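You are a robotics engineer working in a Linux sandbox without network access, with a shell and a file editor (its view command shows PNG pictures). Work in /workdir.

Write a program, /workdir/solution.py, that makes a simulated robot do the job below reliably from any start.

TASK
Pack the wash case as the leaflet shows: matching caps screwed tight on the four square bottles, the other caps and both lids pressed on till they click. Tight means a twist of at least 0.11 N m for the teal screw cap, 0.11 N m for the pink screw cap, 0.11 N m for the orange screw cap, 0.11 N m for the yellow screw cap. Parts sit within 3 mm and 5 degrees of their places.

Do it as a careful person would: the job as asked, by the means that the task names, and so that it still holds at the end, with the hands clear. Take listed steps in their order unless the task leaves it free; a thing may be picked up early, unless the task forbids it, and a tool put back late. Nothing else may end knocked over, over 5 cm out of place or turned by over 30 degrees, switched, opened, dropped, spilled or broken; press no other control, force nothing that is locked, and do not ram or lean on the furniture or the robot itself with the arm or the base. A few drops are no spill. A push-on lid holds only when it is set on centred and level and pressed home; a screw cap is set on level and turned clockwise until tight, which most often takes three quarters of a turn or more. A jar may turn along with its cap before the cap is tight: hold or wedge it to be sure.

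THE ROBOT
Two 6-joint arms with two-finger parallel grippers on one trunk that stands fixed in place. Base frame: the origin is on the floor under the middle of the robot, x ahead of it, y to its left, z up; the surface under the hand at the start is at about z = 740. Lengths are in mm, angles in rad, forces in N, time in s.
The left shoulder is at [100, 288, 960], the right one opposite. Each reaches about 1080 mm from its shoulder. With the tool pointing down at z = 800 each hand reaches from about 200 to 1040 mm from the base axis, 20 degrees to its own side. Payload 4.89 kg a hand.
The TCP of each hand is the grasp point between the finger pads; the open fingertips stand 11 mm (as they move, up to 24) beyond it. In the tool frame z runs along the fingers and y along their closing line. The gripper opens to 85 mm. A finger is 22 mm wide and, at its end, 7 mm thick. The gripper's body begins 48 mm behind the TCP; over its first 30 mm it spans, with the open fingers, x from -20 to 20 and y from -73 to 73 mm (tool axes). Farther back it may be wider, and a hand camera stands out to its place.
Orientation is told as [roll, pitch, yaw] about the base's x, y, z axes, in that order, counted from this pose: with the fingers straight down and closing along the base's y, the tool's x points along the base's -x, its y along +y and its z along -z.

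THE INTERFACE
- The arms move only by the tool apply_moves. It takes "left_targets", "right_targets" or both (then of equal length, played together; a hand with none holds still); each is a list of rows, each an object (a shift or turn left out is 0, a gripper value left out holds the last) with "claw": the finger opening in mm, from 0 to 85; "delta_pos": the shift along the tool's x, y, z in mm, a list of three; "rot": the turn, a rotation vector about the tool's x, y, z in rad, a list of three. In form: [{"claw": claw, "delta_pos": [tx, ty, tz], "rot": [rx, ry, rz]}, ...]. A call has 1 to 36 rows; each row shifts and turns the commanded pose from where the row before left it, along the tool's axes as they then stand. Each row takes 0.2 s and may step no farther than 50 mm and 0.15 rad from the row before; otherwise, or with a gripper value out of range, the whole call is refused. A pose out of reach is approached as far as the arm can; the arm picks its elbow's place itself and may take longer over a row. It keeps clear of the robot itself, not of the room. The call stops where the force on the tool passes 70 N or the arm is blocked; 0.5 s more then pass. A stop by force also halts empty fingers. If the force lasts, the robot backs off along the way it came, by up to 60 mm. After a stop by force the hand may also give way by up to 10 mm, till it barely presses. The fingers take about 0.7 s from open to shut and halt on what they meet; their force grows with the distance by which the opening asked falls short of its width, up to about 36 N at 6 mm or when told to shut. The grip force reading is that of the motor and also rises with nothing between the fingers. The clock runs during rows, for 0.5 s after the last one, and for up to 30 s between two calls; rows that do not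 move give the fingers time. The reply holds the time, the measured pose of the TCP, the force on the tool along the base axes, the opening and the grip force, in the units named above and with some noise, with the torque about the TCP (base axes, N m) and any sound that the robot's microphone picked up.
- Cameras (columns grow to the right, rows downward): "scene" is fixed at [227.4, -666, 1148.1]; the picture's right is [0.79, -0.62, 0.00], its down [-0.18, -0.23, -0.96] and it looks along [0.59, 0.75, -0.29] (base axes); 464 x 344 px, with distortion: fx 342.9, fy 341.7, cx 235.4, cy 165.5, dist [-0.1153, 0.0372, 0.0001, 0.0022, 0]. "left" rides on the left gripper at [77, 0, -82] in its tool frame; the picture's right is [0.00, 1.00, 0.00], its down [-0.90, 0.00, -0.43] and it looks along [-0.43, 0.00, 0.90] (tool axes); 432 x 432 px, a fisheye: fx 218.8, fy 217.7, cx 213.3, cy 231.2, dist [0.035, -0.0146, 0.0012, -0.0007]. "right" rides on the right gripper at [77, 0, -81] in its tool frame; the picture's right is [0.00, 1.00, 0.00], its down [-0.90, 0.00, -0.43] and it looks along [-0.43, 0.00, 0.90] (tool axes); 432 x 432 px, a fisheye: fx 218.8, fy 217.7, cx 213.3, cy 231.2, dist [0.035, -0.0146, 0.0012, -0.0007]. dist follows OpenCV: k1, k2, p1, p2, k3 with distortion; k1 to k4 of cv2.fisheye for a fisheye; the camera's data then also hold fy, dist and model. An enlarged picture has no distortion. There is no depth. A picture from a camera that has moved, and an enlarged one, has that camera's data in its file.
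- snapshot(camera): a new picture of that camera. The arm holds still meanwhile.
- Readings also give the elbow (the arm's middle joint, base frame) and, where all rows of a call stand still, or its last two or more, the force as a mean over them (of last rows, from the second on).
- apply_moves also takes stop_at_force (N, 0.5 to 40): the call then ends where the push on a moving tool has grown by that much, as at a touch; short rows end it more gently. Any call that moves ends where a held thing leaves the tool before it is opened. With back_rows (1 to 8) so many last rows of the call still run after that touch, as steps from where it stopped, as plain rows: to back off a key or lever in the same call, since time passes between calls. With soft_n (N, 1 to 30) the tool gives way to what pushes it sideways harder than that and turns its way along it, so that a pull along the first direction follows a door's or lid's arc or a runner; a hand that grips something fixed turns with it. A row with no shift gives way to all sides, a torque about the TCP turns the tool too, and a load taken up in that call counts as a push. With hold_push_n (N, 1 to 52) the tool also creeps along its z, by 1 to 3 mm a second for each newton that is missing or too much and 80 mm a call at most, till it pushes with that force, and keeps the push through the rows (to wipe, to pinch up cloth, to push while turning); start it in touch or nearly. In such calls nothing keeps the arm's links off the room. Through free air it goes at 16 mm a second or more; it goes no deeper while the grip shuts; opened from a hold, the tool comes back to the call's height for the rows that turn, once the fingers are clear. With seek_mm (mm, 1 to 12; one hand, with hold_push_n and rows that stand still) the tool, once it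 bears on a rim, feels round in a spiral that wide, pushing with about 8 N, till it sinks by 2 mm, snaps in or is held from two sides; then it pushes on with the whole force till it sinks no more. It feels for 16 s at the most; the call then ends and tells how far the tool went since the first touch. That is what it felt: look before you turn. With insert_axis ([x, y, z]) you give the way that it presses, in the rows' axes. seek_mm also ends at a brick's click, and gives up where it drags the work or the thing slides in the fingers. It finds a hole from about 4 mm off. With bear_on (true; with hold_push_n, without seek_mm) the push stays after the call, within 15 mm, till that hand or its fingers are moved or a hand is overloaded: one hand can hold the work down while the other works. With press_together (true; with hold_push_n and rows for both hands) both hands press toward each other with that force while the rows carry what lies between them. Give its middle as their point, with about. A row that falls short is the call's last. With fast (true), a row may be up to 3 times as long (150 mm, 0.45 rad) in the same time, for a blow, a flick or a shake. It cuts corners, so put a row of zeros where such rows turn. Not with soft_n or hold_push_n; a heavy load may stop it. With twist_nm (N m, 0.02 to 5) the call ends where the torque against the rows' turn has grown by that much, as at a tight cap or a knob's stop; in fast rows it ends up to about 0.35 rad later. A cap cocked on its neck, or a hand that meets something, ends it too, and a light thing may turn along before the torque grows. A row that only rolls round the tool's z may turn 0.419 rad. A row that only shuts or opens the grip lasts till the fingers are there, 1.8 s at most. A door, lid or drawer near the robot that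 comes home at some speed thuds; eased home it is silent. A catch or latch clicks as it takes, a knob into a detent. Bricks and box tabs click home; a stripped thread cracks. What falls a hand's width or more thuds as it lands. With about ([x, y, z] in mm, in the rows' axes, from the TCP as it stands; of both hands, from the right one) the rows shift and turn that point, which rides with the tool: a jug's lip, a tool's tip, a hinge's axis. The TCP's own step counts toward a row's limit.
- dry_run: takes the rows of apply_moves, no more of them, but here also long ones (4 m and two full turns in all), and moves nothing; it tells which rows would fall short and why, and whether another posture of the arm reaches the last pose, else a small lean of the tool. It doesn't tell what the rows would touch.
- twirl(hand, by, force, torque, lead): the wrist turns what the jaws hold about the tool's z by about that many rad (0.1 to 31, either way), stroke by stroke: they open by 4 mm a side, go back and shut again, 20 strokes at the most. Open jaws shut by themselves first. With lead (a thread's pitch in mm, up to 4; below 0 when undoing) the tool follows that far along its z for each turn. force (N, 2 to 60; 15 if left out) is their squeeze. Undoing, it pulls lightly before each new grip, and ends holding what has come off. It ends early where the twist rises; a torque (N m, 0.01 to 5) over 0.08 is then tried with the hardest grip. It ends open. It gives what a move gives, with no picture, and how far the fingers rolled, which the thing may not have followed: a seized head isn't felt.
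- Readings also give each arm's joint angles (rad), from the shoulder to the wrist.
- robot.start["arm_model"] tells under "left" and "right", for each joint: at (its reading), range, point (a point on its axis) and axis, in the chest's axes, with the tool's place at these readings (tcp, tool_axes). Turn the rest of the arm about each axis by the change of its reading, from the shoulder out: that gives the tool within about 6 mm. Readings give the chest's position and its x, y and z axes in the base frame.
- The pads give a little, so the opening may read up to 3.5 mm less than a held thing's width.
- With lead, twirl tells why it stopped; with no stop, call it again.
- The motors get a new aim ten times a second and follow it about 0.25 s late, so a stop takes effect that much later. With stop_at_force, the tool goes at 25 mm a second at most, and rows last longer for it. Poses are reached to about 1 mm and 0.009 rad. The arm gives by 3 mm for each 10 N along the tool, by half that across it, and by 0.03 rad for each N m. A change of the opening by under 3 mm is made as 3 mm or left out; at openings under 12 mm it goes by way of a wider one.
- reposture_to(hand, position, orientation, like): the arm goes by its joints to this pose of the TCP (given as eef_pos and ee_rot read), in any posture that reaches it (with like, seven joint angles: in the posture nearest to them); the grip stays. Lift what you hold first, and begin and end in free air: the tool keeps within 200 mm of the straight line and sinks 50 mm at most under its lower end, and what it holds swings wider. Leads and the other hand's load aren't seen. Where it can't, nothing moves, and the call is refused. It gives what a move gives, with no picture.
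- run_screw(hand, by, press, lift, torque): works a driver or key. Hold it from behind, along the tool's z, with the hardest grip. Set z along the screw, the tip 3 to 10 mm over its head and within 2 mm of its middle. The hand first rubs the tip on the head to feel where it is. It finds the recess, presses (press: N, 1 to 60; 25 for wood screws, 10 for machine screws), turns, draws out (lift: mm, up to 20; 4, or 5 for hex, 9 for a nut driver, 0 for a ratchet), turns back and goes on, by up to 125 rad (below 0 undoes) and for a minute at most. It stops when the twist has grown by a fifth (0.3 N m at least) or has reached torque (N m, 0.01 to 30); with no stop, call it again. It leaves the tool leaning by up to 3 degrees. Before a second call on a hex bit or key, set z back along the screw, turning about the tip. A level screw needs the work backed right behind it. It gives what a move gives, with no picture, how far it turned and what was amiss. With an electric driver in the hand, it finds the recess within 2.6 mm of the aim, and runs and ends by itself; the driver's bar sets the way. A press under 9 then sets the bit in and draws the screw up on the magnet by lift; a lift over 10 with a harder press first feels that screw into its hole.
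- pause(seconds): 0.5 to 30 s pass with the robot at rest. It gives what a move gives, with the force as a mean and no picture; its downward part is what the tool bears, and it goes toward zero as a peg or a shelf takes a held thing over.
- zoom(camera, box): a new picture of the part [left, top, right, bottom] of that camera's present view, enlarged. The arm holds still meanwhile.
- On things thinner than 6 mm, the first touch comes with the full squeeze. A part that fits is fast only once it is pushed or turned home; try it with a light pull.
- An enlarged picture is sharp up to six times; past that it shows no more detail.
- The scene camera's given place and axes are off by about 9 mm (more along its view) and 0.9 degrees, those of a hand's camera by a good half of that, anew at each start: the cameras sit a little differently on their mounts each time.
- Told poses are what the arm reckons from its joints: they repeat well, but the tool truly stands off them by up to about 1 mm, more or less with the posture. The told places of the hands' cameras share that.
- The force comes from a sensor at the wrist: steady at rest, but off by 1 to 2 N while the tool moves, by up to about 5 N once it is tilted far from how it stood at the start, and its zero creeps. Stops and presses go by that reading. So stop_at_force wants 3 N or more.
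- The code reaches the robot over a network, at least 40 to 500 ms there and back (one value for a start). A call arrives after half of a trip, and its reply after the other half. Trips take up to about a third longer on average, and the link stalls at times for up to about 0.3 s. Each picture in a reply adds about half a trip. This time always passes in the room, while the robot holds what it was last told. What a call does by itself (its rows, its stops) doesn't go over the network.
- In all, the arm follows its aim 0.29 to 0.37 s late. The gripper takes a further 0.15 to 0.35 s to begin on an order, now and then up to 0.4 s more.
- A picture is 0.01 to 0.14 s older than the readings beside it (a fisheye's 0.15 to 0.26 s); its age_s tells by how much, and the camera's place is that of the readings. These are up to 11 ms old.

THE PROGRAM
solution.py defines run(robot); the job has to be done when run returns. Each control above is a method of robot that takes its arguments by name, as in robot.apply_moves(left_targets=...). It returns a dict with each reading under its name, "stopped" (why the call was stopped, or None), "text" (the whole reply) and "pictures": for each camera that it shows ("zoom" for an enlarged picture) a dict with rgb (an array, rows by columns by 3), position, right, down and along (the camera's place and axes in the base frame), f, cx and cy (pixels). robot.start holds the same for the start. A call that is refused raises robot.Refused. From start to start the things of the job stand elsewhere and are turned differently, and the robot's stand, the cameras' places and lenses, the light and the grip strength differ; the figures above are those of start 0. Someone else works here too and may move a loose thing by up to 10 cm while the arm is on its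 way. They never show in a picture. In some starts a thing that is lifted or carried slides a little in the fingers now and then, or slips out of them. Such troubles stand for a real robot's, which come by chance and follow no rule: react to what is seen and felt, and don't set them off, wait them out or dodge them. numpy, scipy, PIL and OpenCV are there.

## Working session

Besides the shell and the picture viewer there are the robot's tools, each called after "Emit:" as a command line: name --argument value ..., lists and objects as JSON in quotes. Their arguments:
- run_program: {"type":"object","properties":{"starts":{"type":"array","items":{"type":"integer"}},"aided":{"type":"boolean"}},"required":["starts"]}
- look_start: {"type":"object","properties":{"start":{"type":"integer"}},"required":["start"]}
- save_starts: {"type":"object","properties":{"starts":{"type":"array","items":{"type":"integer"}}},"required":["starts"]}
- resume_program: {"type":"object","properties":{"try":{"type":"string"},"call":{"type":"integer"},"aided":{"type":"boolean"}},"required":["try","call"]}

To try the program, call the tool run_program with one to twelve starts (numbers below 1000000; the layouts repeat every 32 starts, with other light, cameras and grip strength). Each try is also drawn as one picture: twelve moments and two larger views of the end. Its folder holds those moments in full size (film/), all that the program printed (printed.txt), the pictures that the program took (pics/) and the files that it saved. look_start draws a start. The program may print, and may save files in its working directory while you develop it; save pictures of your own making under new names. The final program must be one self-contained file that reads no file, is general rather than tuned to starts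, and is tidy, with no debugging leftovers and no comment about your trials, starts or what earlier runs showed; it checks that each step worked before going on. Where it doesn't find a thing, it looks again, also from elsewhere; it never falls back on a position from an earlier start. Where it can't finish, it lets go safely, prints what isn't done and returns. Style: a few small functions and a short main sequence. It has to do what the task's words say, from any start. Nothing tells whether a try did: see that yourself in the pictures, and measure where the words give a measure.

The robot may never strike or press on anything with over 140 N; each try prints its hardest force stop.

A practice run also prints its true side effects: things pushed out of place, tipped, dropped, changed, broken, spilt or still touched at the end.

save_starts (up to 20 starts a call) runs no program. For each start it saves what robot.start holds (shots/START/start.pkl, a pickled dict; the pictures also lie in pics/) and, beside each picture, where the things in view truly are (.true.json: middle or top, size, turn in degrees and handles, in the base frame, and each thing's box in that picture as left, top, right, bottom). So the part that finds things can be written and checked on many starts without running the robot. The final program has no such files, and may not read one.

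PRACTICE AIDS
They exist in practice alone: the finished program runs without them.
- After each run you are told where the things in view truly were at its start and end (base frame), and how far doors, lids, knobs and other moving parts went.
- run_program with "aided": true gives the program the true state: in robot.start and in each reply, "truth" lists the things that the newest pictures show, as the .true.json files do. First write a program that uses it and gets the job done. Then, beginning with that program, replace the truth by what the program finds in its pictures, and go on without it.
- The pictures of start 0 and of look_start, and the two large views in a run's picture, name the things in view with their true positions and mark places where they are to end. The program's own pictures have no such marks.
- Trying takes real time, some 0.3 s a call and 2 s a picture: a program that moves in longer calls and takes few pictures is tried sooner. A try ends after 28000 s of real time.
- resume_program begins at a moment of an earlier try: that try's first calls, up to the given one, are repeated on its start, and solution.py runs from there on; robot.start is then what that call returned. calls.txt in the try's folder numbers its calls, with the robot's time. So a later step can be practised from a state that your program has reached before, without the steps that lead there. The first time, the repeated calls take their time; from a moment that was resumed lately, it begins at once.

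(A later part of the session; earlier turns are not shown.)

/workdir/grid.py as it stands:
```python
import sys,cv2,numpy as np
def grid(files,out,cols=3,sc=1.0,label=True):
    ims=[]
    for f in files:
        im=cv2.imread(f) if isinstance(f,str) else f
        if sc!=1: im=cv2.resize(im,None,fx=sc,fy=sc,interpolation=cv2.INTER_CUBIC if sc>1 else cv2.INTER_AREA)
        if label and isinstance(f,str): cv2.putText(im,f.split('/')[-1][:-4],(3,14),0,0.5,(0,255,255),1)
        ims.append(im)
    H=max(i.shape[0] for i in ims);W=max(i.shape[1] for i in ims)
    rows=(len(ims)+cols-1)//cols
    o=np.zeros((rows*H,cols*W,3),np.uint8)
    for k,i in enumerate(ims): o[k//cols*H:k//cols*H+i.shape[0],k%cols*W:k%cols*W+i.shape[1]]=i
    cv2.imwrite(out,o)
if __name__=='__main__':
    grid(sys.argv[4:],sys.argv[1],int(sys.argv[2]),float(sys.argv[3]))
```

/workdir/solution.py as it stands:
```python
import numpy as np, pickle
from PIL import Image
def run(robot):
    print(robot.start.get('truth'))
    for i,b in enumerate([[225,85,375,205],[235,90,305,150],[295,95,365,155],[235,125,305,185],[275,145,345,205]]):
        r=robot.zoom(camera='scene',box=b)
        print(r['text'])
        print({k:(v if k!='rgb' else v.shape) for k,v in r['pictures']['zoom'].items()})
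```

View /workdir/v/scene_b.png

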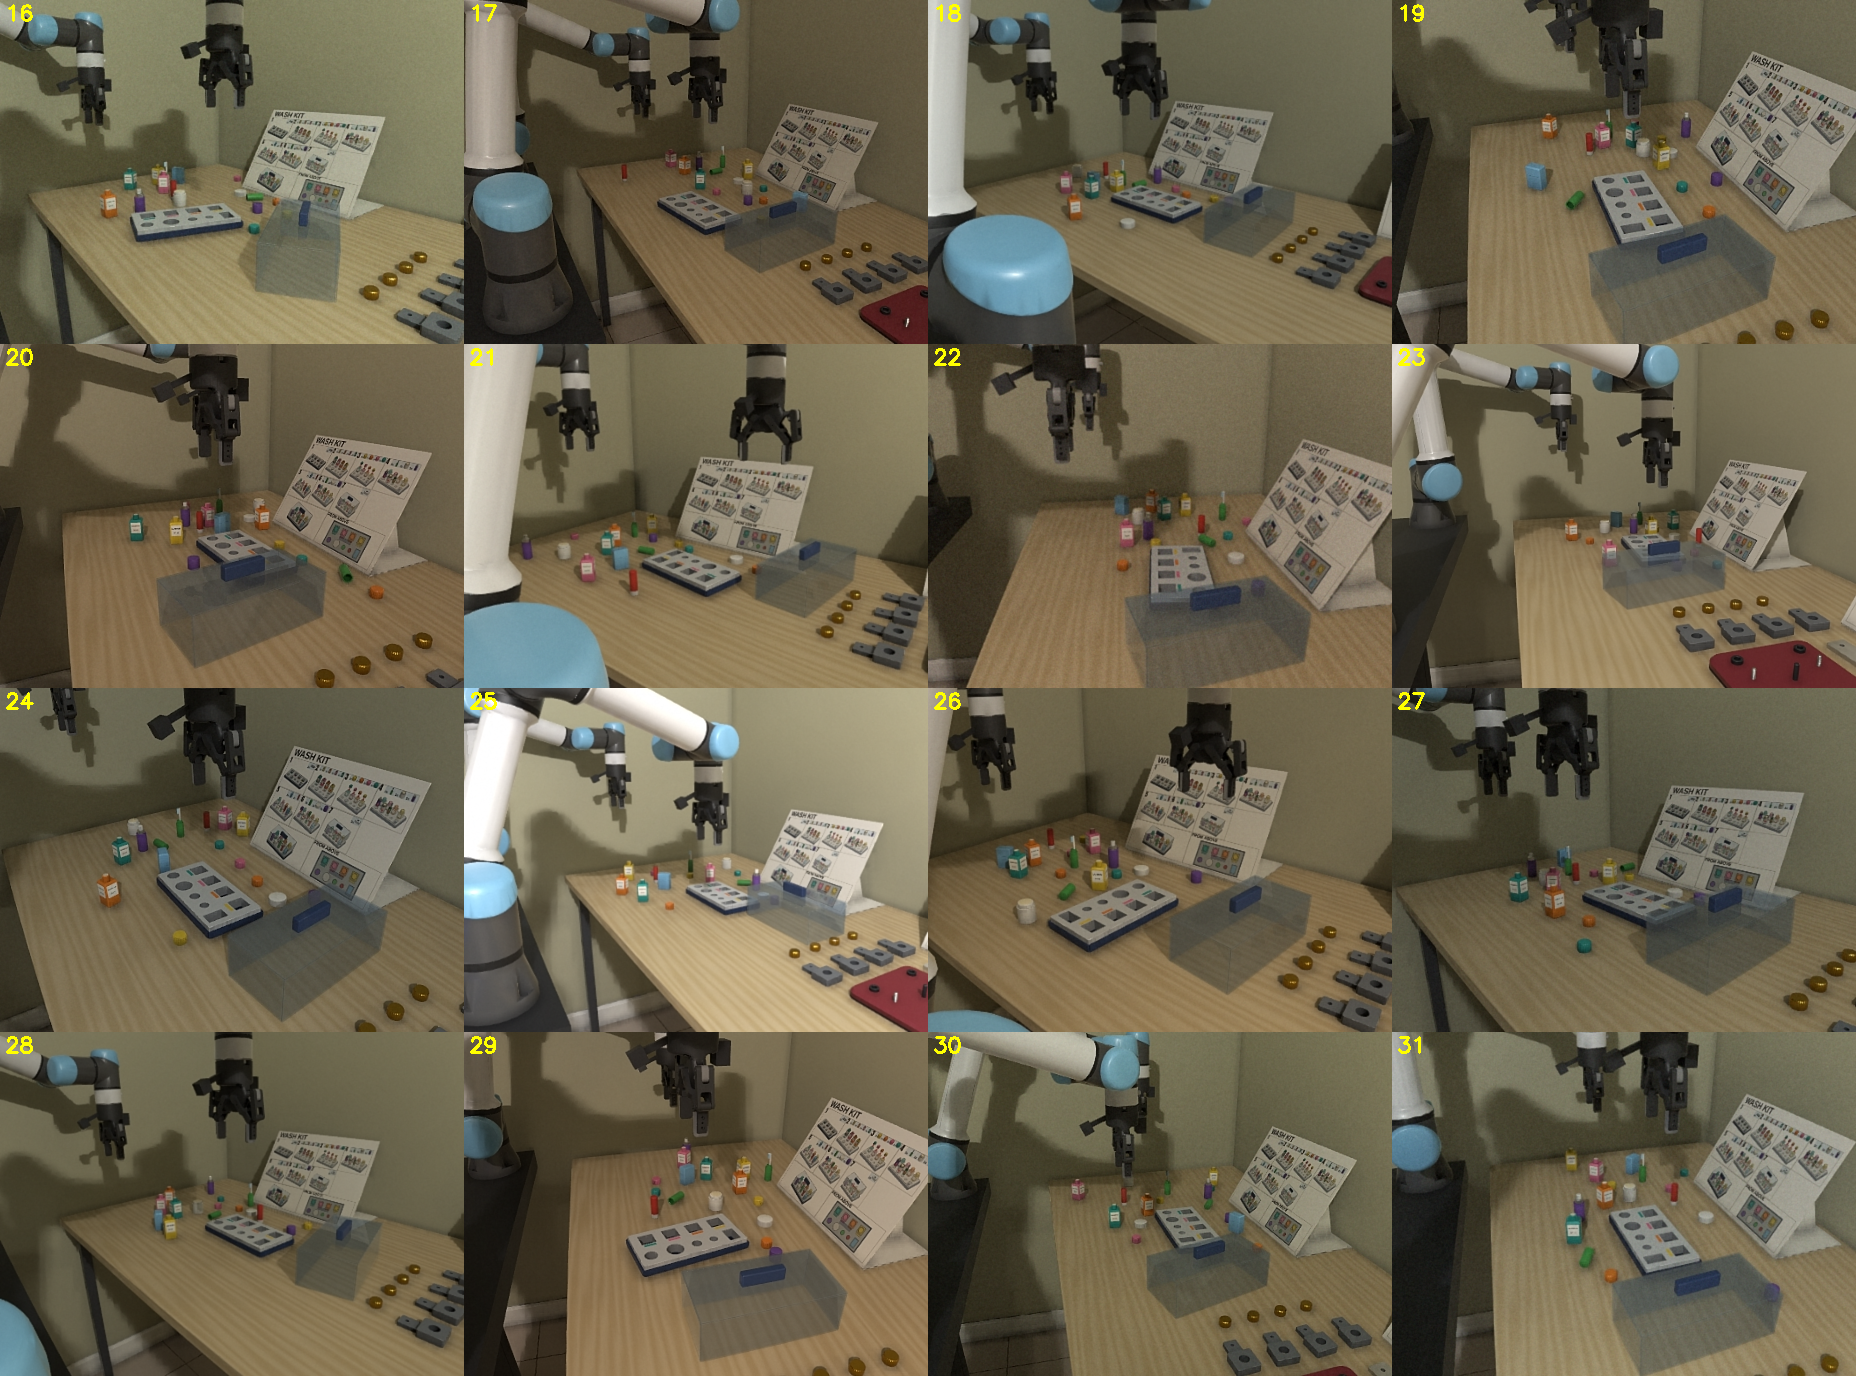

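```bash
cd /workdir; cat > xlib.py <<'E'
import numpy as np, pickle, time, os
from scipy.spatial.transform import Rotation as Rot
R0=np.diag([-1.,1,-1])
def rz(a): return Rot.from_euler('z',a).as_matrix()
def rv(v): return Rot.from_rotvec(v).as_matrix()
class X:
    def __init__(s,robot):
        s.r=robot; s.last=dict(robot.start); s.n=0; s.log=[]
    def pose(s,h):
        return np.array(s.last[h+'_eef_pos'],float), Rot.from_euler('xyz',s.last[h+'_ee_rot']).as_matrix()@R0
    def upd(s,r):
        s.last.update(r); return r
    def rows(s,p,R,q,Q,step=45,ang=0.14,claw=None):
        w=Rot.from_matrix(R.T@Q).as_rotvec()
        n=int(max(1,np.ceil(np.linalg.norm(q-p)/step),np.ceil(np.linalg.norm(w)/ang)))
        out=[]
        for i in range(n):
            Ri=R@rv(w*i/n)
            row={'delta_pos':(Ri.T@(q-p)/n).tolist(),'rot':(w/n).tolist()}
            if claw is not None: row['claw']=claw
            out.append(row)
        return out
    def go(s,h,q,Q=None,claw=None,step=45,ang=0.14,say=False,**kw):
        p,R=s.pose(h); q=np.array(q,float); Q=R if Q is None else Q
        rows=s.rows(p,R,q,Q,step,ang,claw)
        for i in range(0,len(rows),36):
            r=s.upd(s.r.apply_moves(**{h+'_targets':rows[i:i+36]},**kw))
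        if say or r['stopped']: s.say(h,r)
        return r
    def say(s,h,r,tag=''):
        print(tag,'t',r.get('time_s'),h,r.get(h+'_eef_pos'),r.get(h+'_ee_rot'),'F',r.get(h+'_contact_force'),'M',r.get(h+'_moment'),'w',r.get(h+'_width'),'g',r.get(h+'_grip_force'),'stop',r['stopped'])
        for l in r['text'].split('\n'):
            if not l.startswith(('time_s','left_','right_','chest')): print('    ',l)
    def claw(s,h,w,say=False):
        r=s.upd(s.r.apply_moves(**{h+'_targets':[{'claw':w}]}))
        if say: s.say(h,r,'claw')
        return r
    def keep(s,tag,h,pic):
        s.log.append(dict(tag=tag,hand=h,pic=pic,pose=s.pose(h) if h!='scene' else None,width=s.last.get(h+'_width')))
    def snap(s,h,tag=''):
        r=s.r.snapshot(camera=h); pic=r['pictures'][h]; s.keep(tag,h,pic); s.cam=pic; return pic
    def zoom(s,h,box,tag=''):
        r=s.r.zoom(camera=h,box=[int(round(b)) for b in box]); pic=r['pictures']['zoom']; s.keep(tag,h,pic); return pic
    def px(s,h,P):
        p,R=s.pose(h)
        c=p+R@np.array([77,0,-82.]); A=R@np.array([[0,1,0],[-0.9026,0,-0.4305],[-0.4305,0,0.9026]]).T
        v=A.T@(np.array(P,float)-c); r=np.hypot(v[0],v[1]); th=np.arctan2(r,v[2])
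        d=th*(1+.035*th**2-.0146*th**4)
        return np.array([213.3+218.8*d*v[0]/r,231.2+217.7*d*v[1]/r])
    def zoom_at(s,h,P,half,tag=''):
        u=np.clip(s.px(h,P),half,431-half)
        return s.zoom(h,[u[0]-half,u[1]-half,u[0]+half,u[1]+half],tag)
    def dump(s,name='log.pkl'):
        pickle.dump(s.log,open(name,'wb'))
def T(robot):
    return {t['name']:t for t in robot.start['truth']}
E
cat > e1.py <<'E'
def run(robot):
    x=X(robot); t=T(robot)
    print(os.getcwd())
    c=np.array(t['wash case']['centre']); c[2]=768
    x.go('right',[500,-420,1050],R0,say=True)
    for yaw,z,off in [(0,950,0),(0,880,0),(1.2,900,0),(-1.2,900,0)]:
        r=x.go('left',[c[0],c[1],z],rz(yaw)@R0,say=True)
        print(r['pictures'].keys(), r.keys())
        p=x.snap('left','case')
        p=x.zoom_at('left',c,110,'case')
        print({k:(v if k!='rgb' else v.shape) for k,v in p.items()})
    x.go('left',[c[0],c[1],900],R0)
    for n in ['shampoo bottle','lotion bottle','spray bottle','cream pot','travel toothbrush','lip balm','soap case','teal screw cap','purple spray cap','white pot lid']:
        P=np.array(t[n]['centre'])
        x.go('left',[P[0]-40,P[1],870],R0,say=True)
        p=x.zoom_at('left',P,50,n)
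    x.go('left',[500,400,1000],R0)
    x.go('right',[650,-300,1000],R0)
    x.snap('right','lid')
    x.dump()
E
cat xlib.py e1.py > solution.py
```

```text
(no output)
```

Emit:
run_program --starts '[26]' --aided true

```text
start 26: the program ran to its end; ended at 50 s after 37 calls; force stops 0; side effects: none; picture: runs/005_start26/film.png
truly, at the start (base frame, mm): wash case middle [582.0, -14.0, 754.0], turned 176.0 degrees; shampoo bottle middle [572.0, 327.0, 776.0], turned -160.0 degrees; conditioner bottle middle [813.0, 305.0, 776.0], turned 72.0 degrees; shower gel bottle middle [644.0, 364.0, 776.0], turned 169.0 degrees; lotion bottle middle [657.0, 114.0, 776.0], turned 123.0 degrees; spray bottle middle [771.0, 180.0, 777.0], turned -145.0 degrees; cream pot middle [451.0, 119.0, 762.0], turned -165.0 degrees; travel toothbrush middle [702.0, 260.0, 785.0], turned -108.0 degrees; lip balm middle [752.0, 425.0, 771.0], turned 170.0 degrees; soap case middle [584.0, 403.0, 769.0], turned 29.0 degrees; teal screw cap middle [729.0, 127.0, 749.0], turned 74.0 degrees; pink screw cap middle [751.0, 329.0, 749.0], turned 47.0 degrees; orange screw cap middle [639.0, 240.0, 749.0], turned -50.0 degrees; yellow screw cap middle [852.0, 392.0, 749.0], turned -15.0 degrees; purple spray cap middle [837.0, -44.0, 753.0], turned 90.0 degrees; white pot lid middle [790.0, 97.0, 747.0], turned -102.0 degrees
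truly, at the end (base frame, mm): wash case middle [582.0, -14.0, 754.0], turned 176.0 degrees; shampoo bottle middle [572.0, 327.0, 776.0], turned -160.0 degrees; conditioner bottle middle [813.0, 305.0, 776.0], turned 72.0 degrees; shower gel bottle middle [644.0, 364.0, 776.0], turned 169.0 degrees; lotion bottle middle [657.0, 114.0, 776.0], turned 123.0 degrees; spray bottle middle [771.0, 180.0, 777.0], turned -145.0 degrees; cream pot middle [451.0, 119.0, 762.0], turned -165.0 degrees; travel toothbrush middle [702.0, 260.0, 785.0], turned -108.0 degrees; lip balm middle [752.0, 425.0, 771.0], turned 170.0 degrees; soap case middle [584.0, 403.0, 769.0], turned 29.0 degrees; teal screw cap middle [729.0, 127.0, 749.0], turned 74.0 degrees; pink screw cap middle [751.0, 329.0, 749.0], turned 47.0 degrees; orange screw cap middle [639.0, 240.0, 749.0], turned -50.0 degrees; yellow screw cap middle [852.0, 392.0, 749.0], turned -15.0 degrees; purple spray cap middle [837.0, -44.0, 753.0], turned 90.0 degrees; white pot lid middle [790.0, 97.0, 747.0], turned -102.0 degrees
, 'left_moment', 'left_width', 'left_grip_force', 'left_joint angles', 'left_elbow', 'right_eef_pos', 'right_ee_rot', 'right_contact_force', 'right_moment', 'right_width', 'right_grip_force', 'right_joint angles', 'right_elbow', "left joints allow a turn about the tool's z of", 'chest position', 'chest axes', 'truth', 'pictures'])
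{'position': array([553.2,  58.4, 981.8]), 'right': array([ 9.326e-01,  3.611e-01, -6.000e-04]), 'down': array([ 0.3256, -0.8403,  0.4334]), 'along': array([ 0.1559, -0.4045, -0.9012]), 'f': 345.3, 'cx': 216.5, 'cy': 266.4, 'age_s': 0.18, 'rgb': (432, 432, 3)}
 t 21.0 left [533.5, 327.1, 869.1] [-0.005, 0.005, 0.001] F [0.0, -0.4, 0.4] M [0.06, -0.02, 0.01] w 85.2 g 0.1 stop None
     left joints allow a turn about the tool's z of: [2.967, -3.142]
 t 23.4 left [616.0, 113.3, 869.4] [0.005, -0.003, -0.007] F [0.0, 0.1, -0.2] M [-0.02, -0.01, -0.01] w 85.2 g 0.1 stop None
     left joints allow a turn about the tool's z of: [3.316, -2.618]
 t 25.3 left [730.9, 180.3, 870.0] [-0.003, 0.004, 0.001] F [-0.1, 0.8, -0.6] M [-0.12, -0.02, 0.0] w 85.2 g 0.1 stop None
     left joints allow a turn about the tool's z of: [3.142, -2.793]
 t 28.3 left [410.1, 119.2, 869.5] [-0.002, -0.001, 0.004] F [1.0, 0.3, 0.3] M [-0.03, 0.14, -0.01] w 85.2 g 0.0 stop None
     left joints allow a turn about the tool's z of: [3.316, -2.618]
 t 30.9 left [663.8, 259.0, 870.2] [0.0, 0.003, -0.007] F [0.3, 0.1, -1.1] M [-0.03, 0.03, -0.01] w 85.2 g 0.0 stop None
     left joints allow a turn about the tool's z of: [2.967, -2.967]
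 t 32.9 left [710.7, 425.8, 871.5] [-0.002, 0.0, 0.0] F [0.8, -0.2, -0.3] M [0.03, 0.09, -0.01] w 85.2 g 0.0 stop None
     left joints allow a turn about the tool's z of: [2.793, -3.142]
 t 35.8 left [545.1, 401.5, 868.7] [0.007, -0.002, 0.0] F [-0.1, 0.5, -0.1] M [-0.08, -0.02, 0.0] w 85.2 g 0.0 stop None
     left joints allow a turn about the tool's z of: [2.793, -3.142]
 t 39.2 left [688.8, 128.8, 870.8] [0.0, 0.0, 0.002] F [0.7, 0.1, 0.2] M [-0.02, 0.09, -0.02] w 85.2 g 0.0 stop None
     left joints allow a turn about the tool's z of: [3.316, -2.793]
 t 41.5 left [796.9, -44.1, 870.4] [0.004, 0.003, 0.002] F [0.0, 0.0, -0.1] M [-0.02, 0.01, -0.02] w 85.2 g 0.1 stop None
     left joints allow a turn about the tool's z of: [3.316, -2.618]
 t 44.4 left [751.3, 95.6, 868.3] [-0.005, -0.004, 0.002] F [-0.1, -0.1, -0.5] M [0.01, -0.01, 0.0] w 85.2 g 0.0 stop None
     left joints allow a turn about the tool's z of: [3.316, -2.793]
```

```bash
cd /workdir; ls runs/005_start26 runs/005_start26/pics | tr '\n' ' '; head -c 3500 runs/005_start26/printed.txt; cat > showlog.py <<'E'
import pickle,sys,cv2,numpy as np
from grid import grid
def show(f,out,idx=None,cols=4,sc=1,gain=1.0):
    L=pickle.load(open(f,'rb'))
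    ims=[]
    for i,e in enumerate(L):
        if idx is not None and i not in idx: continue
        im=np.clip(e['pic']['rgb'][:,:,::-1]*gain,0,255).astype(np.uint8).copy()
        if sc!=1: im=cv2.resize(im,None,fx=sc,fy=sc,interpolation=cv2.INTER_CUBIC if sc>1 else cv2.INTER_AREA)
        cv2.putText(im,f"{i} {e['tag']}",(3,14),0,0.5,(0,255,255),1); ims.append(im)
    grid(ims,out,cols)
if __name__=='__main__':
    a=sys.argv
    show(a[1],'v/a.png',eval(a[2]) if len(a)>2 else None,int(a[3]) if len(a)>3 else 4,float(a[4]) if len(a)>4 else 1,float(a[5]) if len(a)>5 else 1)
E
python3 showlog.py runs/005_start26/log.pkl None 4
```

```text
runs/005_start26: calls.txt film film.png log.pkl pics printed.txt solution.py  runs/005_start26/pics: 000_left.json 000_left.png 000_right.json 000_right.png 000_scene.json 000_scene.png 003_left.json 003_left.png 004_zoom.json 004_zoom.png 007_left.json 007_left.png 008_zoom.json 008_zoom.png 010_left.json 010_left.png 012_zoom.json 012_zoom.png 014_left.json 014_left.png 016_zoom.json 016_zoom.png 020_zoom.json 020_zoom.png 022_zoom.json 022_zoom.png 024_zoom.json 024_zoom.png 027_zoom.json 027_zoom.png 029_zoom.json 029_zoom.png 031_zoom.json 031_zoom.png 034_zoom.json 034_zoom.png 036_zoom.json 036_zoom.png 039_zoom.json 039_zoom.png 041_zoom.json 041_zoom.png 045_right.json 045_right.png /workdir/runs/005_start26
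 t 2.1 right [499.4, -419.7, 1050.8] [0.003, -0.005, 0.0] F [0.2, 0.1, 0.3] M [-0.03, 0.02, 0.01] w 85.2 g 0.0 stop None
     right joints allow a turn about the tool's z of: [3.316, -2.618]
 t 4.6 left [582.0, -13.7, 949.6] [0.003, 0.0, -0.002] F [-0.2, 0.6, -0.3] M [-0.08, -0.03, -0.01] w 85.2 g 0.1 stop None
     left joints allow a turn about the tool's z of: [3.491, -2.443]
dict_keys([]) dict_keys(['stopped', 'text', 'time_s', 'left_eef_pos', 'left_ee_rot', 'left_contact_force', 'left_moment', 'left_width', 'left_grip_force', 'left_joint angles', 'left_elbow', 'right_eef_pos', 'right_ee_rot', 'right_contact_force', 'right_moment', 'right_width', 'right_grip_force', 'right_joint angles', 'right_elbow', "left joints allow a turn about the tool's z of", 'chest position', 'chest axes', 'truth', 'pictures'])
{'position': array([ 504.5,  -13.2, 1031.3]), 'right': array([-0.    ,  1.    , -0.0014]), 'down': array([9.034e-01, 6.000e-04, 4.289e-01]), 'along': array([ 0.4289, -0.0014, -0.9034]), 'f': 334.1, 'cx': 216.5, 'cy': 294.3, 'age_s': 0.206, 'rgb': (432, 432, 3)}
 t 6.6 left [581.5, -14.2, 880.3] [0.002, 0.0, -0.002] F [0.1, -0.2, -0.4] M [0.04, 0.01, 0.0] w 85.2 g 0.1 stop None
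     left joints allow a turn about the tool's z of: [3.491, -2.443]
dict_keys([]) dict_keys(['stopped', 'text', 'time_s', 'left_eef_pos', 'left_ee_rot', 'left_contact_force', 'left_moment', 'left_width', 'left_grip_force', 'left_joint angles', 'left_elbow', 'right_eef_pos', 'right_ee_rot', 'right_contact_force', 'right_moment', 'right_width', 'right_grip_force', 'right_joint angles', 'right_elbow', "left joints allow a turn about the tool's z of", 'chest position', 'chest axes', 'truth', 'pictures'])
{'position': array([504. , -13.8, 962.1]), 'right': array([ 2.0e-04,  1.0e+00, -1.9e-03]), 'down': array([9.033e-01, 7.000e-04, 4.290e-01]), 'along': array([ 0.429 , -0.0018, -0.9033]), 'f': 351.5, 'cx': 216.5, 'cy': 248.7, 'age_s': 0.183, 'rgb': (432, 432, 3)}
 t 9.9 left [583.2, -14.0, 900.0] [0.0, 0.004, 1.208] F [-0.7, -0.4, 0.0] M [0.06, -0.1, -0.02] w 85.2 g 0.1 stop None
     left joints allow a turn about the tool's z of: [4.712, -1.222]
dict_keys([]) dict_keys(['stopped', 'text', 'time_s', 'left_eef_pos', 'left_ee_rot', 'left_contact_force', 'left_moment', 'left_width', 'left_grip_force', 'left_joint angles', 'left_elbow', 'right_eef_pos', 'right_ee_rot', 'right_contact_force', 'right_moment', 'right_width', 'right_grip_force', 'right_joint angles', 'right_elbow', "left joints allow a turn about the tool's z of", 'chest position', 'chest axes', 'truth', 'pictures'])
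{'position': array([554.9, -85.2, 982.1]), 'right': array([-9.343e-01,  3.566e-01,  7.000e-04]), 'down': array([0.3232, 0.8459, 0.4242]), 'along': array([ 0.1507,  0.3965, -0.9056]), 'f': 346.0, 'cx': 214.1, 'cy': 264.2, 'age_s': 0.178, 'rgb': (432, 432, 3)}
 t 15.2 left [581.5, -13.9, 900.2] [0.002, -0.002, -1.204] F [0.2, 0.0, 0.3] M [0.0, 0.03, 0.0] w 85.2 g 0.0 stop None
     left joints allow a turn about the tool's z of: [2.269, -3.665]
dict_keys([]) dict_keys(['stopped', 'text', 'time_s', 'left_eef_pos', 'left_ee_rot', 'left_contact_force', 'left_moment', 'left_width', 'left_grip_force', 'left_joint angles', 'left_elbow', 'right_eef_pos', 'right_ee_rot', 'right_contact_force', 'right_moment', 'right_width', 'right_grip_force', 'right_joint angles', 'right_elbow', "left joints allow a turn about the tool's z of", 'chest position', 'chest axes', 'truth', 'pictur
```

View /workdir/v/a.png

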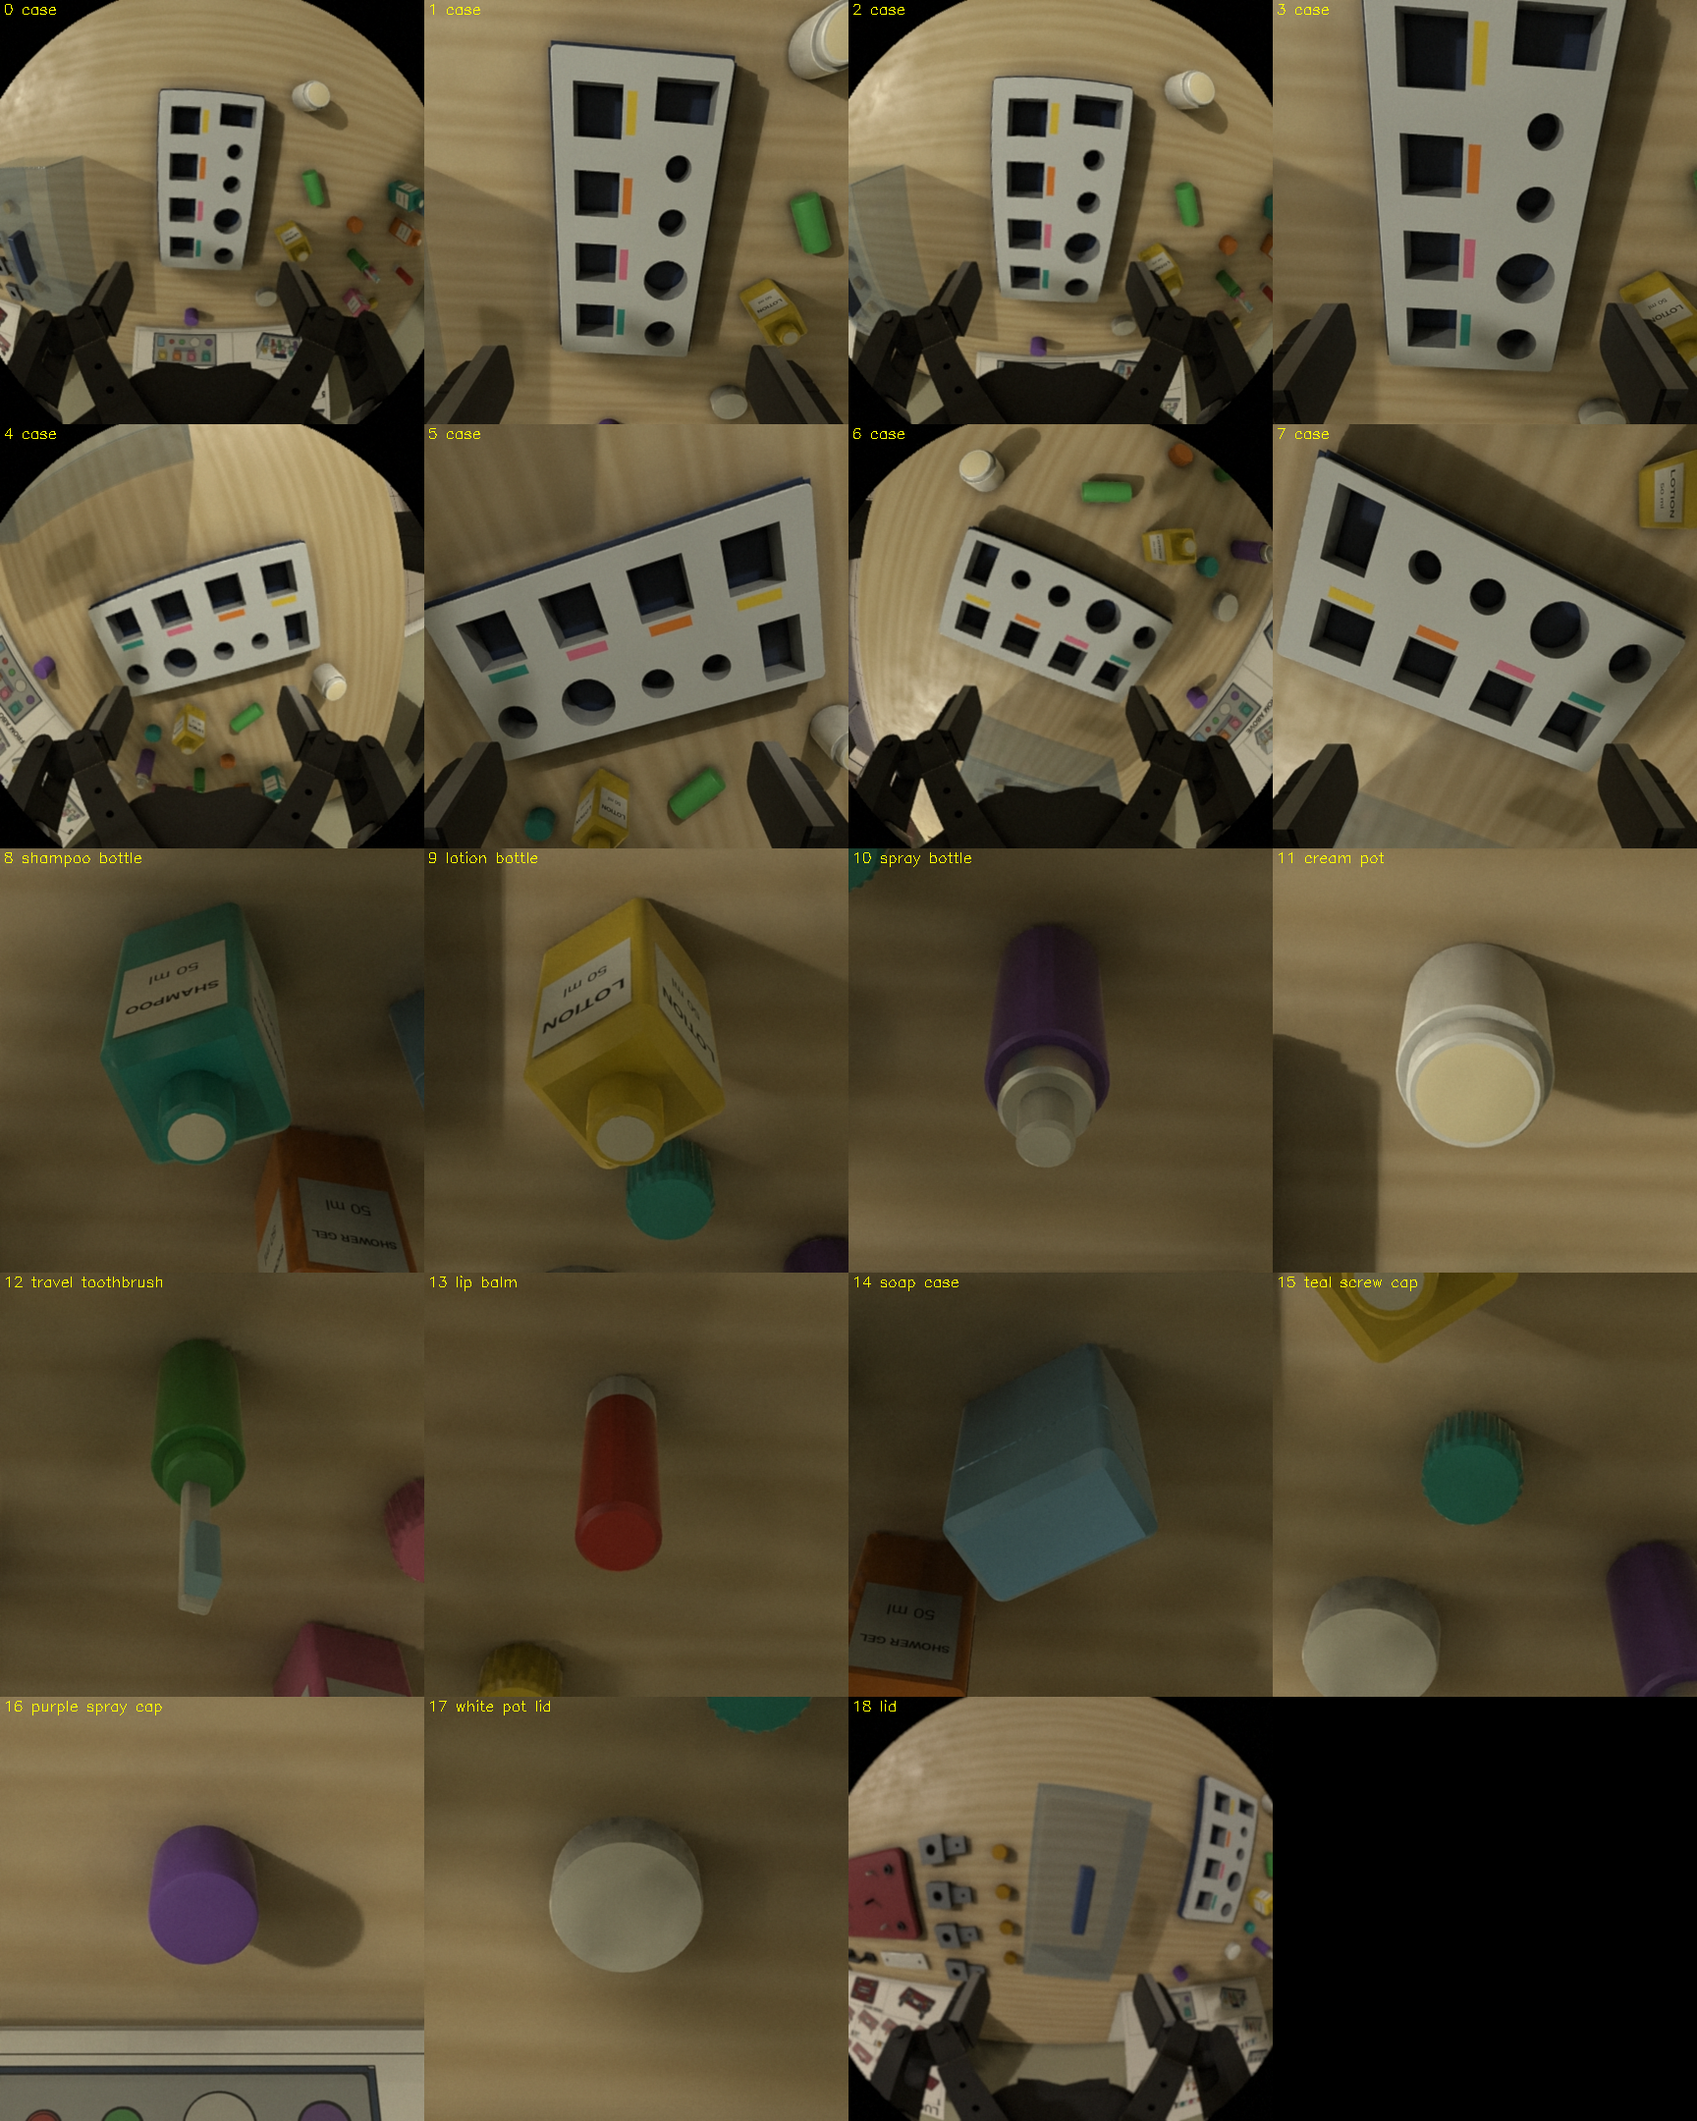

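```bash
cd /workdir; cat > e2.py <<'E'
def run(robot):
    x=X(robot); t=T(robot); t0=time.time()
    c=np.array(t['wash case']['centre']); c[2]=768
    x.go('right',[500,-420,1050],R0)
    def pr(tag,r):
        print(tag,r['time_s'],r['left_eef_pos'],r['left_ee_rot'],r['left_contact_force'],r['left_width'],r['stopped'])
    q=np.array([600,100,900.])
    pr('go',x.go('left',q,R0))
    pr('pause',x.upd(robot.pause(seconds=0.5)))
    pr('pause',x.upd(robot.pause(seconds=1)))
    for i in range(3): pr('zero',x.upd(robot.apply_moves(left_targets=[{}])))
    for i in range(4): pr('corr',x.go('left',q,R0))
    for i in range(4): pr('dx.3',x.upd(robot.apply_moves(left_targets=[{'delta_pos':[.3,0,0]}])))
    for i in range(4): pr('dz10',x.upd(robot.apply_moves(left_targets=[{'delta_pos':[0,0,10]}])))
    for i in range(2): pr('dz-20',x.upd(robot.apply_moves(left_targets=[{'delta_pos':[0,0,-20]}])))
    for i in range(3): pr('dz2x5',x.upd(robot.apply_moves(left_targets=[{'delta_pos':[0,0,2]}]*5)))
    for i in range(2): pr('dz-15 stop',x.upd(robot.apply_moves(left_targets=[{'delta_pos':[0,0,-15]}],stop_at_force=5)))
    for i in range(3):
        pr('dy100',x.upd(robot.apply_moves(left_targets=[{'delta_pos':[0,50,0]}]*2)))
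        pr('dy-100',x.upd(robot.apply_moves(left_targets=[{'delta_pos':[0,-50,0]}]*2)))
    for i in range(4): pr('roll',x.upd(robot.apply_moves(left_targets=[{'rot':[0,0,.3]}])))
    print(robot.dry_run(left_targets=[{'delta_pos':[0,500,0]},{'delta_pos':[-500,0,0]}]))
    print('real',time.time()-t0)
    for yaw,z in [(0,900),(1.57,900),(2.4,900),(-1.57,900),(-2.8,900)]:
        if yaw==-1.57: x.go('left',[c[0],c[1],z],R0)
        x.go('left',[c[0],c[1],z],rz(yaw)@R0)
        x.upd(robot.pause(seconds=0.5))
        x.zoom_at('left',c,130,'case')
        x.zoom_at('left',c+[60,0,0],70,'case')
        x.zoom_at('left',c-[60,0,0],70,'case')
    print('real',time.time()-t0)
    x.go('left',[c[0],c[1],z],rz(-1.5)@R0)
    x.go('left',[c[0],c[1],z],R0)
    x.go('left',[450,300,z],R0)
    for w in (60,40,26,10,0):
        pr('claw',x.claw('left',w))
        x.zoom('left',[113,200,313,400],'claw%d'%w)
    x.dump()
E
cat xlib.py e2.py > solution.py
```

```text
(no output)
```

Emit:
run_program --starts '[26]' --aided true

```text
start 26: the program ran to its end; ended at 99 s after 76 calls; force stops 0; side effects: none; picture: runs/006_start26/film.png
truly, at the start (base frame, mm): wash case middle [582.0, -14.0, 754.0], turned 176.0 degrees; shampoo bottle middle [572.0, 327.0, 776.0], turned -160.0 degrees; conditioner bottle middle [813.0, 305.0, 776.0], turned 72.0 degrees; shower gel bottle middle [644.0, 364.0, 776.0], turned 169.0 degrees; lotion bottle middle [657.0, 114.0, 776.0], turned 123.0 degrees; spray bottle middle [771.0, 180.0, 777.0], turned -145.0 degrees; cream pot middle [451.0, 119.0, 762.0], turned -165.0 degrees; travel toothbrush middle [702.0, 260.0, 785.0], turned -108.0 degrees; lip balm middle [752.0, 425.0, 771.0], turned 170.0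 degrees; soap case middle [584.0, 403.0, 769.0], turned 29.0 degrees; teal screw cap middle [729.0, 127.0, 749.0], turned 74.0 degrees; pink screw cap middle [751.0, 329.0, 749.0], turned 47.0 degrees; orange screw cap middle [639.0, 240.0, 749.0], turned -50.0 degrees; yellow screw cap middle [852.0, 392.0, 749.0], turned -15.0 degrees; purple spray cap middle [837.0, -44.0, 753.0], turned 90.0 degrees; white pot lid middle [790.0, 97.0, 747.0], turned -102.0 degrees
truly, at the end (base frame, mm): wash case middle [582.0, -14.0, 754.0], turned 176.0 degrees; shampoo bottle middle [572.0, 327.0, 776.0], turned -160.0 degrees; conditioner bottle middle [813.0, 305.0, 776.0], turned 72.0 degrees; shower gel bottle middle [644.0, 364.0, 776.0], turned 169.0 degrees; lotion bottle middle [657.0, 114.0, 776.0], turned 123.0 degrees; spray bottle middle [771.0, 180.0, 777.0], turned -145.0 degrees; cream pot middle [451.0, 119.0, 762.0], turned -165.0 degrees; travel toothbrush middle [702.0, 260.0, 785.0], turned -108.0 degrees; lip balm middle [752.0, 425.0, 771.0], turned 170.0 degrees; soap case middle [584.0, 403.0, 769.0], turned 29.0 degrees; teal screw cap middle [729.0, 127.0, 749.0], turned 74.0 degrees; pink screw cap middle [751.0, 329.0, 749.0], turned 47.0 degrees; orange screw cap middle [639.0, 240.0, 749.0], turned -50.0 degrees; yellow screw cap middle [852.0, 392.0, 749.0], turned -15.0 degrees; purple spray cap middle [837.0, -44.0, 753.0], turned 90.0 degrees; white pot lid middle [790.0, 97.0, 747.0], turned -102.0 degrees
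 'foot_top_z': [740.0, 812.0]}, {'name': 'conditioner bottle', 'centre': [813.0, 305.0, 776.0], 'size': [34.0, 34.0, 72.0], 'yaw': 72.0, 'tilt': 0, 'foot_top_z': [740.0, 812.0]}, {'name': 'shower gel bottle', 'centre': [644.0, 364.0, 776.0], 'size': [34.0, 34.0, 72.0], 'yaw': 169.0, 'tilt': 0, 'foot_top_z': [740.0, 812.0]}, {'name': 'lotion bottle', 'centre': [657.0, 114.0, 776.0], 'size': [34.0, 34.0, 72.0], 'yaw': 123.0, 'tilt': 0, 'foot_top_z': [740.0, 812.0]}, {'name': 'spray bottle', 'centre': [771.0, 180.0, 777.0], 'size': [28.0, 28.0, 75.0], 'yaw': -145.0, 'tilt': 0, 'foot_top_z': [740.0, 815.0]}, {'name': 'cream pot', 'centre': [451.0, 119.0, 762.0], 'size': [38.0, 38.0, 44.0], 'yaw': -165.0, 'tilt': 0, 'foot_top_z': [740.0, 784.0]}, {'name': 'travel toothbrush', 'centre': [702.0, 260.0, 785.0], 'size': [22.0, 22.0, 90.0], 'yaw': -108.0, 'tilt': 0, 'foot_top_z': [740.0, 830.0]}, {'name': 'lip balm', 'centre': [752.0, 425.0, 771.0], 'size': [19.0, 19.0, 62.0], 'yaw': 170.0, 'tilt': 0, 'foot_top_z': [740.0, 802.0]}, {'name': 'soap case', 'centre': [584.0, 403.0, 769.0], 'size': [26.0, 42.0, 58.0], 'yaw': 29.0, 'tilt': 0, 'foot_top_z': [740.0, 798.0]}, {'name': 'teal screw cap', 'centre': [729.0, 127.0, 749.0], 'size': [26.0, 26.0, 18.0], 'yaw': 74.0, 'tilt': 0, 'foot_top_z': [740.0, 758.0]}, {'name': 'pink screw cap', 'centre': [751.0, 329.0, 749.0], 'size': [26.0, 26.0, 18.0], 'yaw': 47.0, 'tilt': 0, 'foot_top_z': [740.0, 758.0]}, {'name': 'orange screw cap', 'centre': [639.0, 240.0, 749.0], 'size': [26.0, 26.0, 18.0], 'yaw': -50.0, 'tilt': 0, 'foot_top_z': [740.0, 758.0]}, {'name': 'yellow screw cap', 'centre': [852.0, 392.0, 749.0], 'size': [26.0, 26.0, 18.0], 'yaw': -15.0, 'tilt': 0, 'foot_top_z': [740.0, 758.0]}, {'name': 'purple spray cap', 'centre': [837.0,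 -44.0, 753.0], 'size': [28.0, 28.0, 26.0], 'yaw': 90.0, 'tilt': 0, 'foot_top_z': [740.0, 766.0]}, {'name': 'white pot lid', 'centre': [790.0, 97.0, 747.0], 'size': [40.0, 40.0, 15.0], 'yaw': -102.0, 'tilt': 0, 'foot_top_z': [740.0, 755.0]}], 'pictures': {}}
real 29.216660499572754
real 50.94743490219116
claw 90.9 [449.8, 299.5, 900.4] [0.0, 0.0, -0.002] [0.0, -0.1, -0.6] 60.4 None
claw 92.7 [449.8, 299.5, 900.4] [0.0, 0.0, -0.002] [0.4, -0.3, -0.5] 40.4 None
claw 94.5 [449.8, 299.5, 900.4] [0.0, 0.0, -0.002] [0.3, -0.2, -0.5] 26.4 None
claw 96.4 [449.8, 299.5, 900.4] [0.0, 0.0, -0.002] [0.3, -0.2, -0.4] 10.4 None
claw 98.0 [449.8, 299.5, 900.4] [0.0, 0.0, -0.002] [0.3, -0.2, -0.5] 0.0 None
```

```bash
cd /workdir; cut -c1-900 runs/006*/printed.txt
```

```text
go 5.0 [600.1, 101.2, 900.7] [0.0, 0.0, -0.002] [-0.1, -0.1, -0.3] 85.2 None
pause 6.2 [600.1, 101.1, 900.6] [0.0, 0.0, -0.002] [0.0, -0.1, -0.2] 85.2 None
pause 8.0 [600.1, 101.1, 900.6] [0.0, 0.0, 0.0] [-0.2, -0.2, -0.3] 85.2 None
zero 9.9 [600.3, 99.7, 899.4] [0.0, 0.0, -0.002] [-0.2, -0.4, 0.2] 85.2 None
zero 10.9 [600.3, 99.7, 899.5] [0.0, 0.0, -0.002] [-0.2, -0.5, 0.2] 85.2 None
zero 12.0 [600.2, 99.7, 899.5] [0.0, 0.0, -0.002] [0.0, -0.3, 0.3] 85.2 None
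corr 13.0 [600.1, 99.9, 900.8] [0.0, 0.0, -0.002] [-0.2, -0.7, 0.1] 85.2 None
corr 14.1 [599.6, 100.4, 899.6] [0.0, 0.0, 0.009] [0.3, 0.2, 0.0] 85.2 None
corr 15.1 [600.2, 99.8, 899.7] [0.0, 0.0, -0.002] [0.0, 0.3, -0.3] 85.2 None
corr 16.1 [600.2, 99.9, 899.8] [0.0, 0.0, -0.002] [-0.1, 0.2, 0.1] 85.2 None
dx.3 17.2 [599.3, 100.5, 900.9] [0.0, 0.0, -0.002] [0.3, 0.4, -0.3] 85.2 None
dx.3 18.2 [599.4, 100.5, 900.8] [0.0, 0.0, -0.002] [0.5, 0.5, 0.0] 85.2 None
dx.3 19.3 [599.4, 100.5, 900.8] [0.0, 0.0, -0.002] [0.3, 0.6, -0.2] 85.2 None
dx.3 20.4 [599.4, 100.5, 900.8] [0.0, 0.0, -0.002] [0.3, 0.4, -0.3] 85.2 None
dz10 21.4 [598.8, 100.1, 890.5] [0.0, 0.0, -0.002] [-0.2, -0.8, 0.2] 85.2 None
dz10 22.4 [599.4, 100.1, 880.6] [0.0, 0.0, -0.002] [0.3, 0.5, -0.7] 85.2 None
dz10 23.5 [599.1, 100.3, 870.4] [0.0, 0.0, -0.002] [0.2, -0.5, 0.4] 85.2 None
dz10 24.5 [599.1, 99.9, 860.4] [0.0, 0.0, -0.002] [-0.1, -0.3, -0.5] 85.2 None
dz-20 25.6 [598.8, 100.3, 880.1] [0.0, 0.0, -0.002] [0.5, 0.0, -0.7] 85.2 None
dz-20 26.6 [599.1, 100.2, 900.2] [0.0, 0.0, -0.002] [-0.1, 0.0, -0.3] 85.2 None
dz2x5 28.5 [599.0, 99.9, 890.0] [0.0, 0.0, -0.002] [0.1, 0.2, 0.5] 85.2 None
dz2x5 30.3 [599.3, 99.9, 880.7] [0.0, 0.0, -0.002] [0.2, 0.6, -0.3] 85.2 None
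dz2x5 32.2 [599.1, 100.1, 869.8] [0.0, 0.0, -0.002] [-0.2, 0.0, -0.3] 85.2 None
dz-15 stop 33.6 [599.1, 100.0, 885.2] [0.0, 0.0, -0.002] [0.2, -0.1, -0.1] 85.2 None
dz-15 stop 35.1 [598.7, 100.0, 900.2] [0.0, 0.0, -0.002] [0.5, -0.1, -0.8] 85.2 None
dy100 36.4 [599.5, 200.6, 901.3] [-0.003, -0.002, -0.002] [0.8, -1.1, -0.3] 85.2 None
dy-100 37.6 [598.8, 100.1, 899.9] [0.005, 0.0, 0.0] [0.3, 0.9, 0.1] 85.2 None
dy100 38.9 [599.2, 200.7, 900.7] [-0.003, -0.002, 0.0] [0.3, -0.5, 0.0] 85.2 None
dy-100 41.0 [599.2, 101.5, 900.2] [0.0, 0.0, 0.0] [0.0, 0.1, -0.8] 85.2 None
dy100 43.1 [598.9, 199.4, 900.6] [0.002, 0.0, -0.001] [0.2, -0.1, -0.1] 85.2 None
dy-100 45.2 [599.1, 101.2, 900.4] [0.0, 0.0, -0.001] [-0.1, -0.6, 0.1] 85.2 None
roll 46.2 [599.1, 101.3, 900.3] [0.0, 0.0, -0.3] [0.4, 0.0, 0.0] 85.2 None
roll 48.1 [599.0, 99.6, 900.2] [0.0, 0.0, -0.602] [0.6, 0.3, 0.1] 85.2 None
roll 49.2 [599.0, 99.7, 900.1] [0.0, 0.0, -0.904] [0.4, -0.4, 0.1] 85.2 None
roll 50.3 [598.9, 99.7, 900.1] [0.0, 0.0, -1.203] [-0.4, -0.3, 0.1] 85.2 None
{'stopped': None, 'text': 'left hand would fall short: row 1, 2 (row 1: joint 3 at its end (1 is at the shoulder); short by 125.0 mm and 0.0 rad; no clear posture reaches the last pose from here)', 'left hand would fall short': 'row 1, 2 (row 1: joint 3 at its end (1 is at the shoulder); short by 125.0 mm and 0.0 rad; no clear posture reaches the last pose from here)', 'truth': [{'name': 'wash case', 'centre': [582.0, -14.0, 754.0], 'size': [256.0, 132.0, 28.0], 'yaw': 176.0, 'tilt': 0, 'foot_top_z': [740.0, 768.0]}, {'name': 'shampoo bottle', 'centre': [572.0, 327.0, 776.0], 'size': [34.0, 34.0, 72.0], 'yaw': -160.0, 'tilt': 0, 'foot_top_z': [740.0, 812.0]}, {'name': 'conditioner bottle', 'centre': [813.0, 305.0, 776.0], 'size': [34.0, 34.0, 72.0],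 'yaw': 72.0, 'tilt': 0, 'foot_top_z': [740.0, 812.0]}, {'name': 'shower gel bottle', 'centre': [644.0, 364.0, 776.0], 'size': [34.0, 34.0, 7
real 29.216660499572754
real 50.94743490219116
claw 90.9 [449.8, 299.5, 900.4] [0.0, 0.0, -0.002] [0.0, -0.1, -0.6] 60.4 None
claw 92.7 [449.8, 299.5, 900.4] [0.0, 0.0, -0.002] [0.4, -0.3, -0.5] 40.4 None
claw 94.5 [449.8, 299.5, 900.4] [0.0, 0.0, -0.002] [0.3, -0.2, -0.5] 26.4 None
claw 96.4 [449.8, 299.5, 900.4] [0.0, 0.0, -0.002] [0.3, -0.2, -0.4] 10.4 None
claw 98.0 [449.8, 299.5, 900.4] [0.0, 0.0, -0.002] [0.3, -0.2, -0.5] 0.0 None
```

```bash
cd /workdir; python3 showlog.py runs/006_start26/log.pkl "[0,1,2,4,8,10,15,16,17,18,19]" 4 1 1.3; cat runs/006_start26/calls.txt | sed -n 36,50p
```

```text
36 50.3 s apply_moves
37 50.5 s dry_run
38 53.2 s apply_moves
39 54.5 s pause
40 54.8 s zoom
41 55.1 s zoom
42 55.5 s zoom
43 58.9 s apply_moves
44 60.2 s pause
45 60.5 s zoom
46 60.8 s zoom
47 61.2 s zoom
48 63.4 s apply_moves
49 64.7 s pause
50 65.0 s zoom
```

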